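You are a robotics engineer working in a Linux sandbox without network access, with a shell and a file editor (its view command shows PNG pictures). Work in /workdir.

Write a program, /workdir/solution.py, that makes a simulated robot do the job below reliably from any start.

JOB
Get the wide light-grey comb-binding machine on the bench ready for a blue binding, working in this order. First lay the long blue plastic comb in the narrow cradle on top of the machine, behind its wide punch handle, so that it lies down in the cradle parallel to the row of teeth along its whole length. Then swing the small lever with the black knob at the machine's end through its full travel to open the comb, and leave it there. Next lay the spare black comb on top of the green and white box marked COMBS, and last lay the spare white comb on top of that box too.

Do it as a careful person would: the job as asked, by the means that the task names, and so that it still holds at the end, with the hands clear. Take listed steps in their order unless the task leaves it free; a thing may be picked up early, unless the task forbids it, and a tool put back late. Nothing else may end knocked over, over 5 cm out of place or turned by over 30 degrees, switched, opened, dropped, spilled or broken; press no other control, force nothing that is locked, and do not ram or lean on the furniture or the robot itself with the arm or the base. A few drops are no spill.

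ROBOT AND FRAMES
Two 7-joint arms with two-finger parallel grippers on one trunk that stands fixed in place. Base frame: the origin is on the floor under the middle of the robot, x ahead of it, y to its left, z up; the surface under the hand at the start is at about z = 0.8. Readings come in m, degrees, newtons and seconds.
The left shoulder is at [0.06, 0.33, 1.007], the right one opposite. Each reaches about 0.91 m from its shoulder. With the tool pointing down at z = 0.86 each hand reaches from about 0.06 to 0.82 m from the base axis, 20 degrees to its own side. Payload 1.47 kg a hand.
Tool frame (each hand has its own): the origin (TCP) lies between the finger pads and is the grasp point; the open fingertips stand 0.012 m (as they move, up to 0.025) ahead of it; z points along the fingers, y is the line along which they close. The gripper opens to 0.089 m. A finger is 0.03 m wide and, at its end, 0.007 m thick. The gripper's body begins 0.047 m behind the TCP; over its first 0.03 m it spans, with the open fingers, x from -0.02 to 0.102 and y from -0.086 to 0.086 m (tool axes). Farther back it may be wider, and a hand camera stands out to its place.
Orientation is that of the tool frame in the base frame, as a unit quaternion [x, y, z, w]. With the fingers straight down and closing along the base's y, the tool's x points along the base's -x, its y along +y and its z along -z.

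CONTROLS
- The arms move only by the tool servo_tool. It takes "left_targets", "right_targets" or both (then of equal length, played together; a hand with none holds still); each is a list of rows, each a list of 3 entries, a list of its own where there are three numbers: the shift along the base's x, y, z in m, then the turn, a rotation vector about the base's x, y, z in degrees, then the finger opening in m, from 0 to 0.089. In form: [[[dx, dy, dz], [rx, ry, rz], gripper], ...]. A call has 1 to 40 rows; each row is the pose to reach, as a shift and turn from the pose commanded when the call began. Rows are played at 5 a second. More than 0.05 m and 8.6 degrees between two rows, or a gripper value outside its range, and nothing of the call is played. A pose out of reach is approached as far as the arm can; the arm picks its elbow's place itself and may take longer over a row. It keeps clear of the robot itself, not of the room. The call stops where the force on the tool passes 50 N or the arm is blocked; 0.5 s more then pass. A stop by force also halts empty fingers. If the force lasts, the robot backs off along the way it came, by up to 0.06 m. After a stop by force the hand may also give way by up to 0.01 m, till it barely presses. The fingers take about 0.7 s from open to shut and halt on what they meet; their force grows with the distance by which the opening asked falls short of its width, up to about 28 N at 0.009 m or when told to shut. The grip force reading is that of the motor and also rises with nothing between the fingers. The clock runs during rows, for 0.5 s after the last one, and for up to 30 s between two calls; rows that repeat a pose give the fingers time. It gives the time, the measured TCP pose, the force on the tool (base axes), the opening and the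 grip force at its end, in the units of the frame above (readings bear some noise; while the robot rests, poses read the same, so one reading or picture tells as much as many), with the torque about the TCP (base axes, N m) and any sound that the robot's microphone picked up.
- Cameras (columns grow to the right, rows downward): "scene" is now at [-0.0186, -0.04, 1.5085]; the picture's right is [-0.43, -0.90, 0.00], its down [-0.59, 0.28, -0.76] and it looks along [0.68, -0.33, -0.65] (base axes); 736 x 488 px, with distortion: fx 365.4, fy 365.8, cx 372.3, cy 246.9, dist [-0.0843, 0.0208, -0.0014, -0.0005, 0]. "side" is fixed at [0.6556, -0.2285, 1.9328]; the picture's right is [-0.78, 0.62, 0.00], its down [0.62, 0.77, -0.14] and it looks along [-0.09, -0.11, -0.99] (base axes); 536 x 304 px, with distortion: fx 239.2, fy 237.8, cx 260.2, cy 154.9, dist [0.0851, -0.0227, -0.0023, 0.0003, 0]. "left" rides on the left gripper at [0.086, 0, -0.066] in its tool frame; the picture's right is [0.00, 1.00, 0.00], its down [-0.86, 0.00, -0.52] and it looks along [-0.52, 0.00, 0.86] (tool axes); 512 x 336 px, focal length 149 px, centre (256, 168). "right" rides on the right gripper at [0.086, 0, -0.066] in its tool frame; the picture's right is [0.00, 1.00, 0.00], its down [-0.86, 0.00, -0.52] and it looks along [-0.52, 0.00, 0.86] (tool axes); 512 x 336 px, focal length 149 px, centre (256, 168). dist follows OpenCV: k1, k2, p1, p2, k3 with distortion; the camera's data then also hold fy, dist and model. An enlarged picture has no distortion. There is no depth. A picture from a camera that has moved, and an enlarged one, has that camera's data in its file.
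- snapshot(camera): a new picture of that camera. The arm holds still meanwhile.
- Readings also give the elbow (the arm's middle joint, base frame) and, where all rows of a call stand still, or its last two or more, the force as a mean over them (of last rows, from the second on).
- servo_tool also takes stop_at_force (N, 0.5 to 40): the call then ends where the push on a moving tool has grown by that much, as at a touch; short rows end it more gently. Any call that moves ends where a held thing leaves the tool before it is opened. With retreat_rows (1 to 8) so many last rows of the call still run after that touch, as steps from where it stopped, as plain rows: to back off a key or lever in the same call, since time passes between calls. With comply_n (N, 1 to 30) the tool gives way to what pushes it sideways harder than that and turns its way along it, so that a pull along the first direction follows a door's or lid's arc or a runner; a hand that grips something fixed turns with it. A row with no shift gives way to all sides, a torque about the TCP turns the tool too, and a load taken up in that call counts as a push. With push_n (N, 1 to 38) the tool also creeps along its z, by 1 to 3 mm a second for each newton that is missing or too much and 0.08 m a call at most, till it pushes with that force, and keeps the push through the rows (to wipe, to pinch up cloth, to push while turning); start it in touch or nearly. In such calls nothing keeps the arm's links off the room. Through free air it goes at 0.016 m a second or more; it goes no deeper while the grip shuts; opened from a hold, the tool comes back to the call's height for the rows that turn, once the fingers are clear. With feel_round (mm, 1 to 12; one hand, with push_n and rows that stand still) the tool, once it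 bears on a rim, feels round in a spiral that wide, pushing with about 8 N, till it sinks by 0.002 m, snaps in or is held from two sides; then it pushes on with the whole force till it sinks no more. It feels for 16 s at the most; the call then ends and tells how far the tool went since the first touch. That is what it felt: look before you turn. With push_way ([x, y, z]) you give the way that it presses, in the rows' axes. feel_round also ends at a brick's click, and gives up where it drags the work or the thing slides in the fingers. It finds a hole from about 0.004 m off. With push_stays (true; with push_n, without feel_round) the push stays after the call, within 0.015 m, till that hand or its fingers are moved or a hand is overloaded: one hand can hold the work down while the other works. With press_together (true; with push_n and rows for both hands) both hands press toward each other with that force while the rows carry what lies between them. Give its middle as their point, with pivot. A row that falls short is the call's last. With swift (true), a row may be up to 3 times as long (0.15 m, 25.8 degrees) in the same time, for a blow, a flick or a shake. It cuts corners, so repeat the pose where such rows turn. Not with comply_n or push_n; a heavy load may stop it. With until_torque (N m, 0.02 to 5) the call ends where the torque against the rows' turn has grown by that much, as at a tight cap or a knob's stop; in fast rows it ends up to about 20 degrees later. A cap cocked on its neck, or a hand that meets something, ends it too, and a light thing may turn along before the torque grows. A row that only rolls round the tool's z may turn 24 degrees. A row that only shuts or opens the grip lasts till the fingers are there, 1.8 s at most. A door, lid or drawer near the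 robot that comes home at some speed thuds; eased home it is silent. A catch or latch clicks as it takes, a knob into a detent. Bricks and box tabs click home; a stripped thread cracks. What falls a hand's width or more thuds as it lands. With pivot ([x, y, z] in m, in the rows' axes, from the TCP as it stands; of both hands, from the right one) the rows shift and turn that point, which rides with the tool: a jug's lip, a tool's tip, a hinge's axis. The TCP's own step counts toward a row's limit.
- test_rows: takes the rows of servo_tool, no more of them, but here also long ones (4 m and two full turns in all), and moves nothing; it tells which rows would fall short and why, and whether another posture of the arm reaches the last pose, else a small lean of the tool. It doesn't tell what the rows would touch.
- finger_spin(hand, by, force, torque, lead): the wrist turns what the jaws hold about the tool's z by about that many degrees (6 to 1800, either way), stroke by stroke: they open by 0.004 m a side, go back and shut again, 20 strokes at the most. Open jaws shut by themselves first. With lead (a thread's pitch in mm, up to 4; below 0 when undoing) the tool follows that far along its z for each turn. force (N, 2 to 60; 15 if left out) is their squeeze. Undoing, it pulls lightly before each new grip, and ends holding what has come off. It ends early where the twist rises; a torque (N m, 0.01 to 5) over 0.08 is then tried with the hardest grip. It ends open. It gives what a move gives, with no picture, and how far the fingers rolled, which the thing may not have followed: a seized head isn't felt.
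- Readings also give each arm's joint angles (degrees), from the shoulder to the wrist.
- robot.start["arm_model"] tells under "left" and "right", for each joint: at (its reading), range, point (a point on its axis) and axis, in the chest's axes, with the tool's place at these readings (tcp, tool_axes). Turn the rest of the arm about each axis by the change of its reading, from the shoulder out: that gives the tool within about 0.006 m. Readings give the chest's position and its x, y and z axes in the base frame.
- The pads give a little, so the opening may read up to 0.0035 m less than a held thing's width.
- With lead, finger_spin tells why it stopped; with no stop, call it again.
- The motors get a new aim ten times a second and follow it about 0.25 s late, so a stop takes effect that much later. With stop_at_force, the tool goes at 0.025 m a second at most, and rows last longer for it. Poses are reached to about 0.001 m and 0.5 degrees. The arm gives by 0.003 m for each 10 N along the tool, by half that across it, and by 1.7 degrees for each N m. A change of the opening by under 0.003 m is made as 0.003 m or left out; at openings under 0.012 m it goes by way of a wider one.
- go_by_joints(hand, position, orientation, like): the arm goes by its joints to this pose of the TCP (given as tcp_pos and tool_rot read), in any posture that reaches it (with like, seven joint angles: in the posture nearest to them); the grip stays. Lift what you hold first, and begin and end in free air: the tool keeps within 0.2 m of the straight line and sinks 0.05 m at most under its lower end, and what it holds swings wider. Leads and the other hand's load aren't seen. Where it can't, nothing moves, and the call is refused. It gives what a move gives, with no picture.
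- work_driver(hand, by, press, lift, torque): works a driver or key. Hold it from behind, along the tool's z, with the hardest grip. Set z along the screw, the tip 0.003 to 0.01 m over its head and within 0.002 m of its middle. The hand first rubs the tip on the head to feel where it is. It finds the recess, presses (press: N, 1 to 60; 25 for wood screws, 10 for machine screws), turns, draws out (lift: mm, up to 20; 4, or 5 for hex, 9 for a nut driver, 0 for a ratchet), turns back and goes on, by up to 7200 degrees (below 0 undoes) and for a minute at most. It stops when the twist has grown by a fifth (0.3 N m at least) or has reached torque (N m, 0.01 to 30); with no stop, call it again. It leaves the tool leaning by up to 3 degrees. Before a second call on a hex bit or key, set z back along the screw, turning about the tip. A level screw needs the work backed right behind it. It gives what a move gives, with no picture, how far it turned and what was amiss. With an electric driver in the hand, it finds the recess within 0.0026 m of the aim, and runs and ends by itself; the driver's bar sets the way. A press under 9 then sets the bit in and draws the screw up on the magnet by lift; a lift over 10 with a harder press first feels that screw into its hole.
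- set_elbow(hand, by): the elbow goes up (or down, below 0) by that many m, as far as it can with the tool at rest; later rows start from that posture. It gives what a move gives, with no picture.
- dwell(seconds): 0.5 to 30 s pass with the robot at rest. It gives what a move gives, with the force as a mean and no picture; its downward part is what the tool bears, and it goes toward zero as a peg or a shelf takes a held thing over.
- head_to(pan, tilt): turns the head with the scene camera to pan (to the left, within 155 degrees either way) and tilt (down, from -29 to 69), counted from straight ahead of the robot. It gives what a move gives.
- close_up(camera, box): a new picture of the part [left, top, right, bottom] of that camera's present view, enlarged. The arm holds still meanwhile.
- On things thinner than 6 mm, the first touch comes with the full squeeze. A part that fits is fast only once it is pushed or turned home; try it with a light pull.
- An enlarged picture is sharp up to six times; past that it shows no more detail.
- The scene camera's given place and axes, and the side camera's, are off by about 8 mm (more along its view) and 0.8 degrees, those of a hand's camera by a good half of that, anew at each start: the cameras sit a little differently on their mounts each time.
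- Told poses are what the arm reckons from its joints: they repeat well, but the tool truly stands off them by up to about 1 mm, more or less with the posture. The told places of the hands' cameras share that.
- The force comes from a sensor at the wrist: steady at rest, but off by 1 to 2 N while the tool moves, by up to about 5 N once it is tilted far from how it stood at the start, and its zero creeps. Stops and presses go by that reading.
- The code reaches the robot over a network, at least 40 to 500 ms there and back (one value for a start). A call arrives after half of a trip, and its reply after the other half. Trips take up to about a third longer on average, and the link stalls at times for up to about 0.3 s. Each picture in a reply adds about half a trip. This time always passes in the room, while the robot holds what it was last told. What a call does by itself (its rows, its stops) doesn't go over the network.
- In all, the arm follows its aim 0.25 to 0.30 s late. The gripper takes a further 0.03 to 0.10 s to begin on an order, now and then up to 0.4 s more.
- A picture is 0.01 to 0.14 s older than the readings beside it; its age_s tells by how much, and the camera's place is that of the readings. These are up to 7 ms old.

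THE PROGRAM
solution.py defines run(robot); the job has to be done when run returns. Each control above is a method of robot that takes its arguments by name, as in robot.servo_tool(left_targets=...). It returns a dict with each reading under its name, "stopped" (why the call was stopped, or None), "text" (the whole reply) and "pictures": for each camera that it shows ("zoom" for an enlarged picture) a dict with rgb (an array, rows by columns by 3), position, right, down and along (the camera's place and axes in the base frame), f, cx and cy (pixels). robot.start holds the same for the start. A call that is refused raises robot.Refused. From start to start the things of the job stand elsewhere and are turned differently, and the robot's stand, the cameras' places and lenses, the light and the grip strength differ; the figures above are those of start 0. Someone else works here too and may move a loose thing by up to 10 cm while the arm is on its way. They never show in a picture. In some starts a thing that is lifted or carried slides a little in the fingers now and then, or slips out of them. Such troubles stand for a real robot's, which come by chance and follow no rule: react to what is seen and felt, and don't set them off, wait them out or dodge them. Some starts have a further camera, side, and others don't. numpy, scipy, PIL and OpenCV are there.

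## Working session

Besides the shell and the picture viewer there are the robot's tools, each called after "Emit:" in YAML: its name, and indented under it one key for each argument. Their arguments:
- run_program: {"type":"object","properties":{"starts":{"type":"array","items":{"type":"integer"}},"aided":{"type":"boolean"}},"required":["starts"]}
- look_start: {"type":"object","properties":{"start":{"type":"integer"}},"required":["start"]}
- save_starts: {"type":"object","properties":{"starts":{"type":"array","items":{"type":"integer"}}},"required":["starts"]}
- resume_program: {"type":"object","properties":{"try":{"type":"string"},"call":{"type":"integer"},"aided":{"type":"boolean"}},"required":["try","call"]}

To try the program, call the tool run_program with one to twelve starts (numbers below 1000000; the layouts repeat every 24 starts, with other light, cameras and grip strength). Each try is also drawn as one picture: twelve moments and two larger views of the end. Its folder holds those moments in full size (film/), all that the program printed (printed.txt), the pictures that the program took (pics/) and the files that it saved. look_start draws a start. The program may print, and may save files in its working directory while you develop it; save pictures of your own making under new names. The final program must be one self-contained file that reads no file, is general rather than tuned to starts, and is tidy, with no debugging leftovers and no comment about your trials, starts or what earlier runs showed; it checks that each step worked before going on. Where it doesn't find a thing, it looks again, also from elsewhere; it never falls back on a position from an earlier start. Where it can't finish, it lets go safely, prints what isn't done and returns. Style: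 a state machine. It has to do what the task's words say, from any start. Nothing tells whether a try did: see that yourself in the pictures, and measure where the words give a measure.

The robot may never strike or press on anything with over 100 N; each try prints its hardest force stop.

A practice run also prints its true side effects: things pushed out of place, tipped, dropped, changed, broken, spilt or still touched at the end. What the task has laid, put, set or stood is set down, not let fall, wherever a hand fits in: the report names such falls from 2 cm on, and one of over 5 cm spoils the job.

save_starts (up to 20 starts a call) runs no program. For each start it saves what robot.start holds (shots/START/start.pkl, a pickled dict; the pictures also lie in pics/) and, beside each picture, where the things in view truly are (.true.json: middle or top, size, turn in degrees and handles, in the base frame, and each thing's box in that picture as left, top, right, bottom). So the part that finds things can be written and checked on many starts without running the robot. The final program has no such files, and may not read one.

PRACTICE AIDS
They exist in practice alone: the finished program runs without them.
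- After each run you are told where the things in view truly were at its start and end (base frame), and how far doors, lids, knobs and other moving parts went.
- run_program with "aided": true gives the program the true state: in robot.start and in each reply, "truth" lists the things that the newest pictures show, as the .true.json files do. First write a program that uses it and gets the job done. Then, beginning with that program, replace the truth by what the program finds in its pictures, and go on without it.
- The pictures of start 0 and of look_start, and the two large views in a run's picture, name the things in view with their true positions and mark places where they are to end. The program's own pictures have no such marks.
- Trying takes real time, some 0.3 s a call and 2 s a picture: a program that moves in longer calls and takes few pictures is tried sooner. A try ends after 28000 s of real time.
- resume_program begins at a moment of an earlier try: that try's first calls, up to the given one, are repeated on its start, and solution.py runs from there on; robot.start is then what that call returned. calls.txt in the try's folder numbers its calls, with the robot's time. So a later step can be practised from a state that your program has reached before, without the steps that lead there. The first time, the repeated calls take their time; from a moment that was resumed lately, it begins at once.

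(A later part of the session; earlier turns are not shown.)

```bash
cd /workdir && ls && wc -l src/*.py && cat src/a_core.py
```

```text
ba.py
base.py
caps.txt
dv.py
joint.py
k0.py
kin.py
lay.py
lg.sh
looks.py
meas.py
mk_aided.sh
mont.py
mount2.pkl
mounts.pkl
ov.py
pics
rect.py
runs
shots
solution.py
src
start0
t_bind.py
t_cal.py
tab.py
tplan.py
v
  269 src/a_core.py
  288 src/b_plan.py
   93 src/c_rig.py
  208 src/d_find.py
  118 src/d_see.py
   62 src/dev_truth.py
   21 src/dev_util.py
  280 src/e_job.py
   44 src/exp1.py
   23 src/exp2.py
 1406 total
import collections
import itertools

import cv2
import numpy as np
from scipy import ndimage, optimize
from scipy.sparse import csgraph
from scipy.spatial.transform import Rotation

HANDS = ("left", "right")
X, Y, Z = np.eye(3)
BENCH_Z = 0.8
FULL_OPENING, FINGER_WIDTH, FINGER_THICKNESS = 0.089, 0.032, 0.007

# Sizes of the things of the job, in metres.
COMB_LENGTH, COMB_RADIUS, RING_PITCH = 0.276, 0.006, 0.0143
BOX_SIZE = np.array([0.29, 0.12, 0.06])

# The binder's own frame lies on the bench under the middle of the cradle,
# with x towards the binder's back and y along the cradle.
BENCH_FRONT = -0.39
TRAY_Z, DECK_Z, RAIL_Z = 0.02, 0.075, 0.092
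TRAY = np.array([[-0.26, -0.18, 0], [0.03, 0.18, TRAY_Z]])
DECK = np.array([[-0.14, -0.18, 0], [0.03, 0.18, DECK_Z]])
FRONT_RAIL = np.array([[-0.012, -0.15, 0], [-0.008, 0.15, RAIL_Z]])
BACK_RAIL = np.array([[0.008, -0.145, 0], [0.012, 0.145, 0.087]])
PUNCH_GRIP = np.array([[-0.192, -0.1, 0.258], [-0.192, 0.1, 0.258]])
PUNCH_BOW = np.array([[-0.075, -0.16, 0.091], [-0.192, -0.15, 0.258],
                      [-0.192, 0.15, 0.258], [-0.075, 0.16, 0.091]])
LEVER_PIVOT = np.array([-0.01, -0.188, 0.05])
LEVER_TRAVEL = np.radians(70)
KNOB_FROM, KNOB_TO, KNOB_RADIUS = 0.08, 0.115, 0.011

# Capsules round the right arm held straight up: link, two ends from the shoulder, radius.
LINK_CAPSULES = [
    (0, (0, 0, -0.26), (0, 0, 0), 0.052), (0, (0, -0.02, 0), (0, 0.03, 0), 0.052),
    (1, (0, 0.065, 0), (0, 0.06, 0.08), 0.05), (1, (0, 0.06, 0.08), (0, 0, 0.17), 0.048),
    (2, (0, 0, 0.19), (0.052, 0, 0.293), 0.05), (2, (0.052, -0.07, 0.293), (0.052, 0.02, 0.293), 0.048),
    (3, (0.052, -0.07, 0.293), (-0.025, -0.06, 0.37), 0.042), (3, (-0.025, 0, 0.38), (-0.025, 0, 0.49), 0.046),
    (4, (-0.025, 0, 0.49), (-0.025, -0.06, 0.56), 0.035), (4, (-0.025, -0.06, 0.56), (-0.025, -0.05, 0.635), 0.036),
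    (5, (-0.025, -0.045, 0.635), (-0.025, 0.015, 0.635), 0.042), (5, (-0.025, 0, 0.635), (-0.101, 0, 0.645), 0.042),
    (5, (-0.101, 0, 0.645), (-0.101, 0, 0.73), 0.041)]
LINK_MARGIN = 0.012


class Trouble(Exception):
    """A step could not be carried out."""


# ---------------------------------------------------------------- geometry

def unit(v):
    v = np.asarray(v, float)
    return v / np.linalg.norm(v, axis=-1, keepdims=True)


def turn(vector):
    """Rotation matrix of a rotation vector in radians."""
    return Rotation.from_rotvec(vector).as_matrix()


def turn_between(first, second):
    """Rotation vector, in base axes, that takes one orientation to another."""
    return Rotation.from_matrix(second @ np.swapaxes(first, -1, -2)).as_rotvec()


def pose(position=(0, 0, 0), axes=np.eye(3)):
    matrix = np.eye(4)
    matrix[:3, :3], matrix[:3, 3] = axes, position
    return matrix


def level_pose(position, yaw):
    return pose(position, turn(yaw * Z))


def yaw_of(frame):
    return np.arctan2(frame[1, 0], frame[0, 0])


def shifted(frames, shift):
    frames = np.array(frames)
    frames[..., :3, 3] += shift
    return frames


def place(frame, points):
    return np.asarray(points, float) @ frame[:3, :3].T + frame[:3, 3]


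def local(frame, points):
    return (np.asarray(points, float) - frame[:3, 3]) @ frame[:3, :3]


def lying_pose(middle, direction):
    """Frame of a long thing: x along it and y level."""
    along = unit(direction)
    across = unit(np.cross(Z, along))
    return pose(middle, np.column_stack([along, across, np.cross(along, across)]))


def comb_points(comb, count=2):
    return place(comb, np.outer(np.linspace(-0.5, 0.5, count), COMB_LENGTH * X))


def facing(frame, like):
    """The frame of a thing with two like ends, turned end for end where that is nearer to another frame."""
    return frame if frame[:3, 0] @ like[:3, 0] >= 0 else frame @ level_pose((0, 0, 0), np.pi)


def apart(first, second):
    """How far the ends of a long thing lie from each other in two poses."""
    return np.linalg.norm(comb_points(facing(first, second)) - comb_points(second), axis=1).max()


def lever_axis(angle):
    return np.array([-np.sin(angle), 0, np.cos(angle)])


def lever_point(angle, radius):
    return LEVER_PIVOT + radius * lever_axis(angle)


class Block:
    """An obstacle: a box between two corners in some frame."""

    def __init__(self, frame, corners):
        self.frame = frame
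        self.middle, self.half = np.mean(corners, 0), np.ptp(corners, axis=0) / 2

    def distance(self, points):
        out = np.abs(local(self.frame, points) - self.middle) - self.half
        return np.linalg.norm(np.maximum(out, 0), axis=-1) + np.minimum(out.max(-1), 0)


class Rod:
    """An obstacle: a capsule between two points."""

    def __init__(self, ends, radius):
        self.start, self.span, self.radius = np.array(ends[0]), np.subtract(ends[1], ends[0]), radius

    def distance(self, points):
        out = points - self.start
        part = np.clip(out @ self.span / (self.span @ self.span), 0, 1)
        return np.linalg.norm(out - part[..., None] * self.span, axis=-1) - self.radius


# ---------------------------------------------------------------- the robot's shape and reach

def fingertip(opening):
    """How far the fingertips stand ahead of the TCP; the fingers swing on a linkage."""
    return np.sqrt(0.055 ** 2 - (opening / 2 - 0.009) ** 2) - 0.03


def finger_spheres(opening):
    """Spheres (x, y, z, radius) that fill both fingers, in the tool frame."""
    face, tip = opening / 2, fingertip(opening)
    knuckle = turn(-np.arcsin((face - 0.009) / 0.055) * X) @ [0, 0.019, 0.043] + [0, 0.035, -0.091]
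    one = [(x, face + 0.0035, tip - back, 0.0035) for x in (-0.0125, 0, 0.0125) for back in (0.0035, 0.02, 0.037)]
    one += [(0, face + 0.0075, tip - back, 0.007) for back in (0.018, 0.028, 0.038)]
    one += [(0, face + out, tip - back, 0.009) for out, back in ((0.011, 0.046), (0.018, 0.054), (0.026, 0.061))]
    one += [(*knuckle, 0.009)]
    return np.vstack([one, np.multiply(one, [1, -1, 1, 1])])


def hand_spheres(opening, held=None):
    """Spheres round the gripper, its camera and a held comb (given by its pose in the tool frame)."""
    body = [(x, y, -0.062, 0.02) for x in (-0.011, 0.011) for y in (-0.036, 0, 0.036)]
    body += [(0, y, z, 0.043) for y in (-0.016, 0.016) for z in (-0.1, -0.135)]
    body += [(0.086, 0, -0.076, 0.028), (0.055, 0, -0.105, 0.018)]
    parts = [finger_spheres(opening), body]
    if held is not None:
        parts.append(np.column_stack([comb_points(held, 21), np.full(21, COMB_RADIUS)]))
    return np.vstack(parts)


class Arm:
    """Kinematics of one arm. Postures are rows of seven angles in radians."""

    def __init__(self, start, hand):
        model = start["arm_model"][hand]
        frame = pose(start["chest position"], np.transpose(start["chest axes"]))
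        points, axes = [], []
        for point, axis, angle in zip(np.array(model["point"]), unit(model["axis"]), np.radians(model["at"])):
            points.append(place(frame, point))
            axes.append(frame[:3, :3] @ axis)
            back = turn(-angle * axis)
            frame = frame @ pose(point - back @ point, back)
        self.points, self.axes = np.array(points), unit(axes)
        self.tool = frame @ pose(model["tcp"], Rotation.from_matrix(np.transpose(model["tool_axes"])).as_matrix())
        self.limits = np.radians(model["range"])
        self.shoulder, self.sense = self.points[0], np.sign(self.axes[0, 2])
        spheres = [(link, *(centre * [1, self.sense, 1] + self.shoulder), radius + LINK_MARGIN)
                   for link, first, last, radius in LINK_CAPSULES
                   for centre in np.linspace(first, last, int(np.linalg.norm(np.subtract(first, last)) / 0.03) + 2)]
        self.sphere_links, self.spheres = np.array(spheres)[:, 0].astype(int), np.array(spheres)[:, 1:]

    def link_frames(self, postures):
        """Motion of each link away from the straight posture: posture, link, 4, 4."""
        postures = np.atleast_2d(postures)
        frames = np.zeros((len(postures), 7, 4, 4))
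        frames[..., 3, 3] = 1
        frames[..., :3, :3] = turn((postures[..., None] * self.axes).reshape(-1, 3)).reshape(-1, 7, 3, 3)
        frames[..., :3, 3] = self.points - np.einsum("nkij,kj->nki", frames[..., :3, :3], self.points)
        for link in range(1, 7):
            frames[:, link] = frames[:, link - 1] @ frames[:, link]
        return frames

    def tool_poses(self, postures):
        return self.link_frames(postures)[:, 6] @ self.tool

    def upright_postures(self, targets, swivel=0.0):
        """Rough elbow-up postures towards tool poses, as seeds for solve."""
        wrist = targets[:, :3, 3] - 0.247 * targets[:, :3, 2] - self.shoulder
        seeds = np.tile([0, 0.3, 0, 1.5, 0, 1.3, 0], (len(targets), 1))
        seeds[:, 0], seeds[:, 2] = self.sense * np.arctan2(wrist[:, 1], wrist[:, 0]), swivel
        wanted = np.einsum("nji,nj->ni", self.tool_poses(seeds)[:, :3, :3], targets[:, :3, 0])
        seeds[:, 6] = self.sense * np.arctan2(wanted[:, 1], wanted[:, 0])
        return seeds

    def solve(self, targets, seeds):
        """Postures for tool poses, keeping each seed's third joint, and which of them are usable."""
        postures = np.array(np.broadcast_to(seeds, (len(targets), 7)))
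        free, busy = [0, 1, 3, 4, 5, 6], np.arange(len(targets))
        for _ in range(25):
            frames = self.link_frames(postures[busy])
            tools = frames[:, 6] @ self.tool
            error = np.hstack([targets[busy, :3, 3] - tools[:, :3, 3],
                               0.3 * turn_between(tools[:, :3, :3], targets[busy, :3, :3])])
            axes = np.einsum("nkij,kj->nki", frames[..., :3, :3], self.axes)
            points = np.einsum("nkij,kj->nki", frames[..., :3, :3], self.points) + frames[..., :3, 3]
            rates = np.concatenate([np.cross(axes, tools[:, None, :3, 3] - points), 0.3 * axes], 2)[:, free]
            step = np.linalg.solve(rates @ rates.transpose(0, 2, 1) + 1e-4 * np.eye(6), rates @ error[..., None])[..., 0]
            postures[busy[:, None], free] += step / np.maximum(1, np.abs(step).max(1, keepdims=True) / 0.4)
            busy = busy[np.linalg.norm(error, axis=1) > 1e-4]
            if not len(busy):
                break
        slack = np.radians(8)
        usable = np.all((postures > self.limits[:, 0] + slack) & (postures < self.limits[:, 1] - slack), 1)
        usable &= postures[:, 3] > np.radians(28)
        usable[busy] = False
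        return postures, usable

    def link_spheres(self, frames):
        moved = frames[:, self.sphere_links]
        return np.einsum("nkij,kj->nki", moved[..., :3, :3], self.spheres[:, :3]) + moved[..., :3, 3]

    def rods(self, posture, opening):
        """The arm as obstacles, for the other arm to avoid."""
        frames = self.link_frames(posture)[0]
        mirror = np.array([1, self.sense, 1])
        rods = [Rod(place(frames[link], np.array([first, last]) * mirror + self.shoulder), radius + 0.02)
                for link, first, last, radius in LINK_CAPSULES]
        tool = frames[6] @ self.tool
        return rods + [Rod(place(tool, [(0.02, 0, -0.1), (0, 0, -0.04)]), 0.08 + opening / 3)]

    def clearance(self, postures, hand, obstacles):
        """Least gap, for each posture, between the arm with these hand spheres and the obstacles or itself."""
        frames = self.link_frames(postures)
        tools = frames[:, 6] @ self.tool
        links = self.link_spheres(frames)
        moving = self.sphere_links > 0
        centres = np.concatenate([links[:, moving], hand[:, :3] @ tools[:, :3, :3].transpose(0, 2, 1)
                                  + tools[:, None, :3, 3]], 1)
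        radii = np.concatenate([self.spheres[moving, 3], hand[:, 3]])
        gaps = np.min([obstacle.distance(centres) for obstacle in obstacles], 0) - radii
        far = np.concatenate([self.sphere_links[moving] > 3, np.ones(len(hand), bool)])
        column = Rod([self.shoulder - 0.26 * Z, self.shoulder + 0.03 * Z], 0.085)
        return np.minimum(gaps.min(1), (column.distance(centres[:, far]) - radii[far]).min(1))
```

```bash
cd /workdir && cat src/b_plan.py
```

```text
# ---------------------------------------------------------------- planning

DOWNWARD = np.diag([-1.0, 1.0, -1.0])
HEAD_MAST = [Rod([(-0.1, 0, 0.74), (-0.1, 0, 1.5)], 0.045), Rod([(-0.1, 0, 1.45), (-0.04, 0, 1.5)], 0.1)]
LOOSE_THINGS = Block(pose(), [(-3, -3, 0), (3, 3, BENCH_Z + BOX_SIZE[2])])
JOINT_WEIGHTS = np.array([1, 1, 0.6, 0.8, 0.5, 0.5, 0.25])
TRAVEL_MARGIN = 0.012
LEAST_GAP, AMPLE_GAP = 0.002, 0.01
HOVER = 0.07
GRIP_HEIGHT = 0.0025
SWIVELS = np.radians([0, 35, -35])
PICK_OPENING, RELEASE_OPENING = 0.026, 0.017


def between(first, last, count):
    """Poses from one to another, the first left out."""
    rotation = turn_between(first[:3, :3], last[:3, :3])
    return np.array([pose(first[:3, 3] + part * (last[:3, 3] - first[:3, 3]), turn(part * rotation) @ first[:3, :3])
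                     for part in np.arange(1, count + 1) / count])


def backed_off(tools, distance):
    return shifted(tools, -distance * tools[..., :3, 2])


def plan_route(arm, start, goal, hand, obstacles):
    """Postures to pass on a free way from start to goal, or None: a lazy search of a small road map."""
    nodes = [start, goal]
    moves = [(up, back) for up in (0, 0.04, 0.08, 0.13, 0.18, 0.24, 0.3) for back in (-0.08, 0, 0.08, 0.16)]
    for end in (start, goal, (start + goal) / 2):
        tool = arm.tool_poses(end)[0]
        outward = unit((tool[:3, 3] - arm.shoulder) * [1, 1, 0])
        targets = np.array([shifted(tool, up * Z - back * outward) for up, back in moves])
        postures, usable = arm.solve(targets, end)
        nodes += list(postures[usable])
    for first, last in itertools.product((start, goal), repeat=2):
        nodes += [np.array([first[0], lean, 0, bend, 0, np.pi - lean - bend, last[6]])
                  for lean, bend in ((-0.3, 1.55), (0.1, 1.1))]
    nodes = np.array(nodes)
    gaps = arm.clearance(nodes, hand, obstacles)
    keep = gaps > TRAVEL_MARGIN
    keep[:2] = True
    nodes, needed = nodes[keep], np.minimum(gaps[keep] - 0.002, TRAVEL_MARGIN)
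    costs = np.linalg.norm((nodes[:, None] - nodes) * JOINT_WEIGHTS, axis=2) + 0.15
    free = set()
    for _ in range(1500):
        previous = csgraph.dijkstra(costs, indices=1, return_predecessors=True)[1]
        if previous[0] < 0:
            break
        way = [0]
        while way[-1] != 1:
            way.append(previous[way[-1]])
        for i, j in zip(way, way[1:]):
            if (i, j) not in free:
                count = int(np.abs((nodes[i] - nodes[j]) * JOINT_WEIGHTS).sum() / 0.025) + 3
                along = arm.clearance(np.linspace(nodes[i], nodes[j], count), hand, obstacles)
                if along.min() < min(needed[i], needed[j]):
                    costs[i, j] = costs[j, i] = 0
                    break
                free.add((i, j))
        else:
            return nodes[way[1:]]
    return None


def reach_along(arm, paths, hand, obstacles, swivels=(0.0,), ends_resting=False):
    """For tool paths (path, step, 4, 4): the best posture at each one's start, and its least clearance.

    A path that ends resting on something only has to be free of it at its last step.
    """
    best_gaps, best = np.full(len(paths), -np.inf), np.zeros((len(paths), 7))
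    for swivel in swivels:
        index = np.flatnonzero(best_gaps < AMPLE_GAP / 2)
        starts, gaps = np.zeros((len(paths), 7)), np.full(len(paths), np.inf)
        for step in range(paths.shape[1]):
            if len(index):
                seeds = postures if step else arm.upright_postures(paths[index, 0], swivel)
                postures, usable = arm.solve(paths[index, step], seeds)
                index, postures = index[usable], postures[usable]
            if len(index):
                found = arm.clearance(postures, hand, obstacles)
                if step == 0:
                    starts[index] = postures
                if ends_resting and step == paths.shape[1] - 1:
                    found[found > -0.0002] = np.inf
                gaps[index] = np.minimum(gaps[index], found)
        better = index[gaps[index] > best_gaps[index]]
        best_gaps[better], best[better] = gaps[better], starts[better]
    return best, best_gaps


def cramp(gaps):
    """Cost of a clearance: none when it is ample, endless when there is none."""
    return np.where(gaps > 0, 2 * np.clip(1 - gaps / AMPLE_GAP, 0, 1), np.inf)


def pick_path(tool):
    return np.array([backed_off(tool, distance) for distance in (HOVER, 0.04, 0.01, 0)])


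def lay_path(tool):
    return np.array([shifted(tool, height * Z) for height in (HOVER, 0.012, 0.002)])


def comb_grip(flip, along, pitch):
    """Tool pose in a comb's frame, with the lowest corner of the fingers just over what the comb lies on."""
    axes = turn(pitch * Y) @ turn(flip * np.pi * Z) @ DOWNWARD
    depth = (COMB_RADIUS - GRIP_HEIGHT - FINGER_WIDTH / 2 * abs(np.sin(pitch))) / np.cos(pitch)
    return pose(along * X + (depth - fingertip(2 * COMB_RADIUS)) * axes[:, 2], axes)


def comb_press(flip, along, pitch, lean):
    """Tool pose in a comb's frame, with the lowest corner of the shut fingers on the comb's top."""
    axes = turn(lean * X) @ turn(pitch * Y) @ turn(flip * np.pi * Z) @ DOWNWARD
    corner = [-FINGER_WIDTH / 2, -FINGER_THICKNESS, 0] * np.sign(axes[2].round(3)) + fingertip(0) * Z
    return pose(along * X + COMB_RADIUS * Z - axes @ corner, axes)


def lever_tool(binder, angle, lean, slant, flip=False):
    """Tool pose that forks the knob from the binder's side, with the lever at this angle."""
    ahead = turn(slant * Y) @ [0, np.sin(lean), -np.cos(lean)]
    closing = unit(np.cross(ahead, lever_axis(angle))) * (-1 if flip else 1)
    tips = lever_point(angle, (KNOB_FROM + KNOB_TO) / 2) + 0.005 * ahead
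    return binder @ pose(tips - fingertip(0.03) * ahead, np.column_stack([np.cross(closing, ahead), closing, ahead]))


class Bench:
    """What is known of the things on the bench."""

    def __init__(self):
        self.binder, self.box, self.lever = None, None, 0.0
        self.combs = {}

    def oddness(self, comb):
        """How unlikely it is that a comb rests like this: 0 if it lies flat on the bench, binder or box."""
        tops = [Block(pose(), [(-3, -3, 0), (3, 3, BENCH_Z)]), Block(self.binder, TRAY), Block(self.binder, DECK)]
        if self.box is not None:
            tops.append(Block(self.box, [-BOX_SIZE / 2, BOX_SIZE / 2]))
        gaps = np.min([top.distance(comb_points(comb, 21)) for top in tops], 0) - COMB_RADIUS
        if gaps.min() < -0.012:
            return 0.2
        return 0 if np.sum(np.abs(gaps) < 0.001) > 10 else 0.06

    def obstacles(self, without=()):
        """All that an arm must keep off. The bench's far side and the binder's right count as cluttered."""
        things = {"bench": [Block(pose(), [(-3, -3, 0), (3, 3, BENCH_Z)])]}
        if self.binder is not None:
            binder = self.binder
            things["binder"] = [Block(binder, TRAY), Block(binder, DECK), Rod(place(binder, PUNCH_GRIP), 0.01),
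                                Rod(place(binder, PUNCH_BOW[[0, 3]]), 0.005),
                                Block(binder, [(-0.095, -0.04, 0), (-0.055, 0.04, 0.1)])]
            things["binder"] += [Rod(place(binder, PUNCH_BOW[i:i + 2]), 0.006) for i in range(3)]
            things["cradle"] = [Block(binder, FRONT_RAIL), Block(binder, BACK_RAIL)]
            things["lever"] = [Rod(place(binder, [LEVER_PIVOT, lever_point(self.lever, KNOB_TO)]), KNOB_RADIUS)]
            things["clutter"] = [Block(binder, [(0.1, -2, 0), (1, 2, 0.06)]),
                                 Block(binder, [(0.09, -2, 0), (1, -0.24, 0.18)]),
                                 Block(binder, [(0.12, 0.24, 0), (1, 2, 0.21)]),
                                 Block(binder, [(-0.2, -2, 0), (1, -0.24, 0.025)]),
                                 Block(binder, [(-0.2, -2, 0), (1, -0.4, 0.09)]),
                                 Block(binder, [(0.27, -2, 0), (1, 2, 2)])]
        if self.box is not None:
            things["box"] = [Block(self.box, [-BOX_SIZE / 2, BOX_SIZE / 2])]
        for colour, comb in self.combs.items():
            things[colour] = [Rod(comb_points(comb), COMB_RADIUS)]
        return HEAD_MAST + [part for name, parts in things.items() if name not in without for part in parts]


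Grasp = collections.namedtuple("Grasp", "cost hand grip posture")
Laying = collections.namedtuple("Laying", "cost target tool posture")


def plan_laying(arm, held, targets, obstacles):
    """The easiest of the (cost, comb pose) targets for a comb held at this pose in the tool frame, or None."""
    ends = [(cost, target @ level_pose((0, 0, 0), flip)) for cost, target in targets for flip in (0, np.pi)]
    tools = [end @ np.linalg.inv(held) for _, end in ends]
    postures, gaps = reach_along(arm, np.array([lay_path(tool) for tool in tools]), hand_spheres(RELEASE_OPENING, held),
                                 obstacles, SWIVELS, ends_resting=True)
    costs = np.array([cost for cost, _ in ends]) + cramp(gaps) + strain(postures)
    best = np.argmin(costs)
    return Laying(costs[best], ends[best][1], tools[best], postures[best]) if np.isfinite(costs[best]) else None


def strain(postures):
    """Cost of postures that are nearly stretched out, swivelled or near the end of the wrist's roll."""
    degrees = np.abs(np.degrees(postures))
    return np.clip(55 - degrees[:, 3], 0, None) / 25 + degrees[:, 2] / 70 + np.clip(degrees[:, 6] - 130, 0, None) / 60


def plan_grasp(arms, comb, targets, obstacles, hand_costs):
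    """The easiest way to take a comb so that it can then be laid on one of the targets, or None."""
    options = list(itertools.product((0, 1), (0, 0.04, -0.04, 0.075, -0.075, 0.105, -0.105),
                                     np.radians([0, 10, -10, 20, -20, 30, -30])))
    grips = [comb_grip(*option) for option in options]
    oddness = np.array([100 * along ** 2 + 4 * abs(along) + 2.3 * abs(pitch) for _, along, pitch in options])
    paths, found, best = np.array([pick_path(comb @ grip) for grip in grips]), [], None
    for hand, hand_cost in hand_costs.items():
        postures, gaps = reach_along(arms[hand], paths, hand_spheres(PICK_OPENING), obstacles, SWIVELS, ends_resting=True)
        costs = hand_cost + oddness + cramp(gaps - LEAST_GAP) + strain(postures)
        found += [Grasp(cost, hand, grip, posture) for cost, grip, posture in zip(costs, grips, postures) if cost < np.inf]
    for grasp in sorted(found, key=lambda grasp: grasp.cost):
        if best is not None and grasp.cost >= best.cost:
            break
        laying = plan_laying(arms[grasp.hand], np.linalg.inv(grasp.grip), targets, obstacles)
        if laying is not None and (best is None or grasp.cost + laying.cost < best.cost):
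            best = grasp._replace(cost=grasp.cost + laying.cost)
    return best


def roomier_places(comb, binder, obstacles):
    """Shifts along the bench that take a comb to more room without meeting anything, the best first."""
    def room(shift):
        points = comb_points(comb, 15) + shift
        on_bench = local(binder, points)[:, 0].min() - BENCH_FRONT
        return min(on_bench, *(obstacle.distance(points).min() - COMB_RADIUS for obstacle in obstacles))

    shifts, start = [], room(0)
    for angle, length in itertools.product(np.radians(range(0, 360, 30)), (0.012, 0.02, 0.03, 0.045, 0.06, 0.08)):
        shift = length * turn(angle * Z) @ comb[:3, 0] * [1, 1, 0]
        if all(room(part * shift) > min(start - 0.001, 0.003) for part in np.linspace(0.1, 1, 10)):
            shifts.append((length / 4 - min(room(shift), 0.035), shift))
    return [shift for _, shift in sorted(shifts, key=lambda entry: entry[0])]


def plan_drag(arms, comb, shift, obstacles, hand_costs):
    """The easiest way to draw a comb along with the shut fingers pressed on it, or None."""
    options = list(itertools.product((0, 1), (0, 0.05, -0.05, 0.1, -0.1), np.radians([0, 15, -15, 30, -30]),
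                                     np.radians([0, 12, -12, 25, -25, 40, -40])))
    presses = [comb_press(*option) for option in options]
    oddness = np.array([6 * abs(along) + 4 * abs(pitch) + abs(lean) for _, along, pitch, lean in options])
    paths = np.array([[*pick_path(comb @ press), *shifted(pick_path(comb @ press), shift)[::-1]] for press in presses])
    choices = []
    for hand, hand_cost in hand_costs.items():
        postures, gaps = reach_along(arms[hand], paths, hand_spheres(0), obstacles, SWIVELS)
        costs = hand_cost + oddness + cramp(gaps - LEAST_GAP) + strain(postures)
        choices.append(Grasp(costs.min(), hand, presses[costs.argmin()], postures[costs.argmin()]))
    best = min(choices, key=lambda choice: choice.cost)
    return best if best.cost < np.inf else None


def plan_lever(arms, binder, angles, obstacles, hand_costs):
    """The easiest (hand, hold, posture) to fork the knob and take it through these angles, or None."""
    holds = list(itertools.product(np.radians([55, 45, 65, 35]), np.radians([0, -15, 15, -30, -45]), (True, False)))
    swings = [[lever_tool(binder, angle, *hold) for angle in angles] for hold in holds]
    paths = np.array([[backed_off(swing[0], HOVER), *swing, backed_off(swing[-1], HOVER)] for swing in swings])
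    oddness = np.array([abs(lean - np.radians(55)) + abs(slant) + (0 if flip else 1) for lean, slant, flip in holds])
    choices = []
    for hand, hand_cost in hand_costs.items():
        postures, gaps = reach_along(arms[hand], paths, hand_spheres(0.032), obstacles, SWIVELS)
        costs = hand_cost + oddness + cramp(gaps) + strain(postures)
        choices.append((costs.min(), hand, holds[costs.argmin()], postures[costs.argmin()]))
    best = min(choices, key=lambda choice: choice[0])
    return best[1:] if np.isfinite(best[0]) else None


def cradle_targets(binder):
    """The comb is let go with the fingertips on the cradle's rail, which is higher than its floor."""
    return [(0.0, binder @ lying_pose((0, 0, RAIL_Z + COMB_RADIUS), Y))]


def box_targets(box):
    """Places side by side along the box's top."""
    return [(abs(abs(side) - 0.021) * 40, box @ pose((0, side, BOX_SIZE[2] / 2 + COMB_RADIUS)))
            for side in (0.021, -0.021, 0.038, -0.038, 0)]


def plan_vantage(arm, now, point, height, hand, obstacles, yaw):
    """(cost, posture) from which the hand's camera looks down at a point, with the tool's x near the given yaw."""
    outward = unit((point - arm.shoulder) * [1, 1, 0])
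    options = []
    for swing, up, back in itertools.product(np.radians(range(0, 360, 45)), (0, 0.05, 0.1, 0.16), (0, 0.08, 0.16, 0.24)):
        tilt = turn(np.arctan2(back, height + up) * np.cross(outward, Z))
        tool = pose(point + (height + up) * Z - back * outward, tilt @ turn((yaw + swing) * Z) @ DOWNWARD)
        options.append((6 * up + 10 * back + abs(np.sin(swing)), tool))
    postures, gaps = reach_along(arm, np.array([[tool] for _, tool in options]), hand, obstacles, SWIVELS)
    costs = np.array([cost for cost, _ in options]) + cramp(gaps - TRAVEL_MARGIN) + strain(postures)
    costs += np.linalg.norm((postures - now) * JOINT_WEIGHTS, axis=1) / 4
    return costs.min(), postures[costs.argmin()]


def parked_posture(arm, bearing):
    """The arm drawn in high, pointing off to its own side of the given bearing."""
    outward = np.sign(arm.shoulder[1])
    swing = np.clip(np.angle(np.exp(1j * bearing)) + outward * np.radians(75), -np.radians(150), np.radians(150))
    if outward * swing < 0:
        swing = 0
    return np.array([arm.sense * swing, *np.radians([-20, 0, 95, 0, 105, 0])])
```

```bash
cd /workdir && cat src/c_rig.py src/e_job.py
```

```text
# ---------------------------------------------------------------- driving the robot

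def other_hand(hand):
    return HANDS[1 - HANDS.index(hand)]


class Rig:
    """The robot's controls together with its latest readings."""

    def __init__(self, robot):
        self.robot, self.readings = robot, dict(robot.start)
        self.arms = {hand: Arm(robot.start, hand) for hand in HANDS}
        self.opening = {hand: FULL_OPENING for hand in HANDS}

    def call(self, control, **arguments):
        """Runs a control and returns why it was stopped, or None."""
        reply = getattr(self.robot, control)(**arguments)
        self.readings.update(reply)
        return reply["stopped"]

    def tool(self, hand):
        return pose(self.readings[hand + "_tcp_pos"], Rotation.from_quat(self.readings[hand + "_tool_rot"]).as_matrix())

    def posture(self, hand):
        return np.radians(self.readings[hand + "_joint angles"])

    def width(self, hand):
        return self.readings[hand + "_grip_width"]

    def force(self, hand):
        return np.array(self.readings[hand + "_contact_force"])

    def other_arm(self, hand):
        other = other_hand(hand)
        return self.arms[other].rods(self.posture(other), self.opening[other])

    def rest(self):
        return self.call("dwell", seconds=0.5)

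    def follow(self, hand, tools, **options):
        now = self.tool(hand)
        rows = [[(tool[:3, 3] - now[:3, 3]).tolist(), np.degrees(turn_between(now[:3, :3], tool[:3, :3])).tolist(),
                 float(self.opening[hand])] for tool in tools]
        return self.call("servo_tool", **{hand + "_targets": rows}, **options)

    def slide(self, hand, target, step=0.02, **options):
        """Moves the tool along a straight line, step metres a row."""
        now = self.tool(hand)
        count = max(np.linalg.norm(target[:3, 3] - now[:3, 3]) / step,
                    np.linalg.norm(turn_between(now[:3, :3], target[:3, :3])) / np.radians(5))
        return self.follow(hand, between(now, target, int(np.clip(np.ceil(count), 1, 40))), **options)

    def settle(self, hand, target, **options):
        """Trims the tool's pose until the readings agree with the target."""
        for _ in range(3):
            stopped = self.slide(hand, target, **options) or self.rest()
            now = self.tool(hand)
            if stopped or (np.linalg.norm(now[:3, 3] - target[:3, 3]) < 0.0005 and
                           np.linalg.norm(turn_between(now[:3, :3], target[:3, :3])) < np.radians(0.2)):
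                break
        return stopped

    def feel(self, hand, target, way, beyond=0.008):
        """Creeps along a way through the target until the tool touches; returns how far short that was, or None."""
        stopped = self.settle(hand, shifted(target, -0.02 * way), stop_at_force=5)
        stopped = stopped or self.slide(hand, shifted(target, -0.005 * way), step=0.003, stop_at_force=4)
        stopped = stopped or self.slide(hand, shifted(target, beyond * way), step=0.001, stop_at_force=2.5)
        self.rest()
        return (target[:3, 3] - self.tool(hand)[:3, 3]) @ way if stopped else None

    def grip(self, hand, opening):
        self.opening[hand] = opening
        return self.follow(hand, [self.tool(hand)] * 3)

    def travel(self, hand, goal, obstacles, held=None):
        """Takes the arm to a posture by a free way."""
        arm, start = self.arms[hand], self.posture(hand)
        way = plan_route(arm, start, goal, hand_spheres(self.opening[hand], held), obstacles + self.other_arm(hand))
        if way is None:
            raise Trouble(f"no free way for the {hand} arm")
        for node in way:
            pieces = int(np.abs((node - start) * JOINT_WEIGHTS).max() / 0.6) + 1
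            for posture in np.linspace(start, node, pieces + 1)[1:]:
                tool = arm.tool_poses(posture)[0]
                stopped = self.call("go_by_joints", hand=hand, position=tool[:3, 3].tolist(),
                                    orientation=Rotation.from_matrix(tool[:3, :3]).as_quat().tolist(),
                                    like=np.degrees(posture).tolist())
                if stopped:
                    raise Trouble(f"the {hand} arm was stopped on its way: {stopped}")
            start = node
        self.rest()


# ---------------------------------------------------------------- the job

STEPS = {"blue": "laying the blue comb in the cradle", "lever": "swinging the lever through its travel",
         "black": "laying the black comb on the box", "white": "laying the white comb on the box"}
MOST_TRIES = 12
# Spots round the binder, in its frame, over which the hands look for loose things.
LOOKOUTS = [(-0.2, 0.4), (-0.25, 0), (-0.2, -0.35), (-0.2, 0.65), (0.05, 0.3), (0.1, 0)]


def in_cradle(comb, binder):
    ends = local(binder, comb_points(comb))
    return bool(np.all(np.abs(ends - [0, 0, DECK_Z + COMB_RADIUS]) < [0.005, BACK_RAIL[1, 1] + 0.006, 0.005]))


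def on_box(comb, box):
    ends = local(box, comb_points(comb)) - (BOX_SIZE[2] / 2 + COMB_RADIUS) * Z
    return bool(np.all(np.abs(ends) < [BOX_SIZE[0] / 2 + 0.012, BOX_SIZE[1] / 2 - COMB_RADIUS, 0.008]))


def round_about(point, radius):
    return point + radius * np.array([X, Y, -X, -Y])


class Job:
    """The state machine. Each state is a method that returns the next state."""

    def __init__(self, robot):
        self.rig, self.bench = Rig(robot), Bench()
        self.eyes = Eyes(self.rig, self.bench)
        self.done, self.tries = set(), collections.Counter()
        self.step = self.hand = self.grasp = self.held = self.laying = None

    def work(self):
        state = self.survey
        while state is not None:
            print('STATE', state.__name__, self.step, self.rig.readings['t'])
            self.tries[self.step, state.__name__] += 1
            if self.tries[self.step, state.__name__] > MOST_TRIES:
                break
            try:
                state = state()
            except (Trouble, self.rig.robot.Refused) as trouble:
                print(f"{state.__name__}: {trouble}")
                state = self.recover
        print('done', self.done)

    # -- helpers

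    def use(self, hand):
        """Makes this the working hand and parks the other out of its way."""
        if hand != self.hand:
            self.park(other_hand(hand))
            self.hand = hand

    def park(self, hand):
        posture = parked_posture(self.rig.arms[hand], yaw_of(self.bench.binder))
        self.rig.travel(hand, posture, self.bench.obstacles() + [LOOSE_THINGS])

    def hand_costs(self):
        return {hand: 0.0 if hand == self.hand else 0.3 for hand in HANDS}

    def obstacles(self):
        return self.bench.obstacles([self.step] if self.held is not None else [])

    def go(self, posture):
        self.rig.travel(self.hand, posture, self.obstacles() + [LOOSE_THINGS], self.held)

    def look_down(self, points, height, yaw, tag=''):
        """Takes a hand high over some points and returns its view of them."""
        rig, choices = self.rig, []
        for hand in HANDS if self.held is None else [self.hand]:
            spheres = hand_spheres(FULL_OPENING if self.held is None else 2 * COMB_RADIUS, self.held)
            cost, posture = plan_vantage(rig.arms[hand], rig.posture(hand), np.mean(points, 0), height, spheres,
                                         self.obstacles(), yaw)
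            choices.append((cost + self.hand_costs()[hand], hand, posture))
        cost, hand, posture = min(choices, key=lambda choice: choice[0])
        if not np.isfinite(cost):
            raise Trouble("there is no place to look from")
        self.use(hand)
        self.go(posture)
        if self.held is None:
            rig.grip(hand, FULL_OPENING)
        return self.eyes.look(hand, points, tag)

    def targets(self):
        return cradle_targets(self.bench.binder) if self.step == "blue" else box_targets(self.bench.box)

    def is_placed(self, colour):
        comb = self.bench.combs[colour]
        return in_cradle(comb, self.bench.binder) if colour == "blue" else on_box(comb, self.bench.box)

    def check_hold(self):
        if not 0.006 < self.rig.width(self.hand) < 0.02:
            raise Trouble(f"the {self.step} comb is not in the fingers")

    # -- states

    def survey(self):
        bench = self.bench
        bench.binder = self.eyes.rough_binder()
        view = self.look_down(place(bench.binder, list(itertools.product(*DECK.T * [[1.5], [1.2], [1]]))), 0.33, yaw_of(bench.binder), 'binder')
        bench.binder = self.eyes.binder(view)
        return self.find_things

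    def find_things(self):
        bench = self.bench
        for spot in LOOKOUTS:
            view = self.look_down(round_about(place(bench.binder, (*spot, 0)), 0.3), 0.33, yaw_of(bench.binder), 'wide')
            if bench.box is None:
                bench.box = self.eyes.box(view)
            for colour in ("blue", "black", "white"):
                found = self.eyes.comb(view, colour)
                if found is not None:
                    bench.combs[colour] = found
            if bench.box is not None and len(bench.combs) == 3:
                return self.choose
        raise Trouble("not all things were found")

    def choose(self):
        self.step = next((step for step in STEPS if step not in self.done), None)
        if self.step is None:
            return self.finish
        return self.swing_lever if self.step == "lever" else self.approach

    def hover(self, grasp, opening):
        """Brings the fingers over the step's comb; returns whether it still lies about where it did."""
        bench, comb = self.bench, self.bench.combs[self.step]
        print(' grasp', grasp.hand, grasp.cost, grasp.grip[:3, 3], grasp.grip[:3, 2])
        self.grasp = grasp
        self.use(grasp.hand)
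        self.rig.grip(self.hand, opening)
        self.go(grasp.posture)
        view = self.eyes.look(self.hand, np.vstack([round_about(end, 0.03) for end in comb_points(comb)]), 'hover')
        seen = self.eyes.comb(view, self.step)
        if seen is None:
            raise Trouble(f"the {self.step} comb is no longer there")
        bench.combs[self.step] = facing(seen, comb)
        return apart(seen, comb) < 0.006

    def approach(self):
        bench = self.bench
        grasp = plan_grasp(self.rig.arms, bench.combs[self.step], self.targets(), bench.obstacles([self.step]),
                           self.hand_costs())
        if grasp is None:
            return self.make_room
        return self.take if self.hover(grasp, PICK_OPENING) else self.approach

    def make_room(self):
        """Draws a comb that lies too close to something for the fingers out into the open."""
        rig, bench, comb = self.rig, self.bench, self.bench.combs[self.step]
        obstacles = bench.obstacles([self.step])
        for shift in roomier_places(comb, bench.binder, bench.obstacles([self.step, "bench"]))[:12]:
            if plan_grasp(rig.arms, shifted(comb, shift), self.targets(), obstacles, self.hand_costs()) is not None:
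                drag = plan_drag(rig.arms, comb, shift, obstacles, self.hand_costs())
                if drag is not None:
                    break
        else:
            raise Trouble(f"the {self.step} comb cannot be reached")
        print(' drag', shift)
        if not self.hover(drag, 0):
            return self.approach
        tool = bench.combs[self.step] @ drag.grip
        short = rig.feel(self.hand, tool, tool[:3, 2], beyond=0.005)
        print(' short', short)
        if short is None or short > 0.004:
            raise Trouble("the fingers did not come down on the comb")
        rig.slide(self.hand, shifted(rig.tool(self.hand), shift), step=0.003, push_n=3, push_way=[0, 0, -1])
        rig.slide(self.hand, backed_off(rig.tool(self.hand), HOVER))
        bench.combs[self.step] = shifted(bench.combs[self.step], shift)
        return self.inspect

    def take(self):
        rig, hand, comb = self.rig, self.hand, self.bench.combs[self.step]
        tool = comb @ self.grasp.grip
        short = rig.feel(hand, tool, tool[:3, 2])
        print(' short', short)
        if short is None or short > 0.002:
            raise Trouble("the fingers did not come down beside the comb")
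        tool = backed_off(rig.tool(hand), GRIP_HEIGHT)
        rig.slide(hand, tool)
        rig.grip(hand, 0)
        self.check_hold()
        self.held = np.linalg.inv(self.grasp.grip)
        rig.slide(hand, shifted(tool, HOVER * Z))
        self.check_hold()
        self.eyes.look(hand, comb_points(rig.tool(hand) @ self.held), 'lifted')
        return self.carry

    def carry(self):
        rig, bench, hand = self.rig, self.bench, self.hand
        self.laying = plan_laying(rig.arms[hand], self.held, self.targets(), self.obstacles())
        if self.laying is None:
            raise Trouble("no way to lay the comb")
        self.go(self.laying.posture)
        self.check_hold()
        view = self.eyes.look(hand, np.vstack([round_about(end, 0.08) for end in comb_points(self.laying.target)]), 'target')
        before = self.laying.tool
        self.held = self.eyes.held(view, self.step, hand, self.held)
        if self.step == "blue":
            bench.binder = self.eyes.binder(view)
        else:
            box = self.eyes.box(view)
            if box is None:
                box = self.eyes.box(self.look_down(round_about(bench.box[:3, 3], 0.3), 0.3, yaw_of(bench.box), 'boxagain'))
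            bench.box = facing(box, bench.box)
        ends = [facing(target, self.laying.target) for _, target in self.targets()]
        target = min(ends, key=lambda end: apart(end, self.laying.target))
        self.laying = self.laying._replace(target=target, tool=target @ np.linalg.inv(self.held))
        return self.lay if apart(self.laying.tool, before) < 0.015 else self.carry

    def lay(self):
        rig, hand, tool = self.rig, self.hand, self.laying.tool
        rig.settle(hand, shifted(tool, 0.02 * Z), stop_at_force=5)
        self.check_hold()
        self.eyes.look(hand, np.vstack([round_about(end, 0.08) for end in comb_points(self.laying.target)]), 'low')
        short = rig.feel(hand, tool, -Z, beyond=0.012)
        print(' short', short)
        self.check_hold()
        if short is None or short > 0.004:
            raise Trouble("the comb did not come down where it should")
        rig.grip(hand, RELEASE_OPENING)
        self.bench.combs[self.step], self.held = rig.tool(hand) @ self.held, None
        rig.slide(hand, shifted(rig.tool(hand), HOVER * Z))
        return self.inspect

    def inspect(self):
        bench, comb = self.bench, self.bench.combs[self.step]
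        view = self.look_down(np.vstack([round_about(end, 0.08) for end in comb_points(comb)]), 0.2, yaw_of(comb), 'inspect')
        seen = self.eyes.comb(view, self.step)
        if seen is None:
            del bench.combs[self.step]
            return self.find_things
        bench.combs[self.step] = seen
        if self.is_placed(self.step):
            self.done.add(self.step)
        return self.choose

    def swing_lever(self):
        rig, bench = self.rig, self.bench
        angles = np.linspace(bench.lever, LEVER_TRAVEL, 5)
        plan = plan_lever(rig.arms, bench.binder, angles, bench.obstacles(["lever"]), self.hand_costs())
        if plan is None:
            raise Trouble("the lever cannot be reached")
        hand, hold, posture = plan
        self.use(hand)
        rig.grip(hand, 0.04)
        self.go(posture)
        knob = place(bench.binder, lever_point(bench.lever, KNOB_TO))
        self.eyes.look(hand, round_about(knob, 0.08), 'knob')
        rig.slide(hand, lever_tool(bench.binder, bench.lever, *hold), step=0.01, stop_at_force=8)
        rig.grip(hand, 0.028)
        arc = np.linspace(bench.lever, LEVER_TRAVEL + np.radians(12), 40)
        rig.follow(hand, [lever_tool(bench.binder, angle, *hold) for angle in arc], stop_at_force=12)
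        rig.grip(hand, 0.036)
        rig.slide(hand, backed_off(rig.tool(hand), HOVER), step=0.01)
        view = self.eyes.look(hand, place(bench.binder, [lever_point(angle, 0.14) for angle in angles] + [LEVER_PIVOT]), 'lever')
        bench.lever = self.eyes.lever(view)
        if bench.lever > LEVER_TRAVEL - np.radians(3):
            self.done.add("lever")
        return self.choose

    def recover(self):
        rig, hand = self.rig, self.hand
        rig.rest()
        holding = self.held is not None and 0.006 < rig.width(hand) < 0.02
        if not holding:
            if self.held is not None:
                self.bench.combs[self.step], self.held = rig.tool(hand) @ self.held, None
                self.eyes.look(hand, round_about(rig.tool(hand)[:3, 3] * [1, 1, 0] + 0.8 * Z, 0.3), 'slipped')
            rig.grip(hand, max(rig.opening[hand], RELEASE_OPENING))
        if rig.tool(hand)[2, 3] < 0.96:
            rig.slide(hand, backed_off(rig.tool(hand), 0.04), stop_at_force=10)
        return self.carry if holding else self.choose if self.step in (None, "lever") else self.inspect

    def finish(self):
        bench = self.bench
        self.look_down(place(bench.binder, list(itertools.product(*DECK.T * [[1.5], [1.2], [1]]))), 0.33, yaw_of(bench.binder), 'binder')
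        self.park(self.hand)
```

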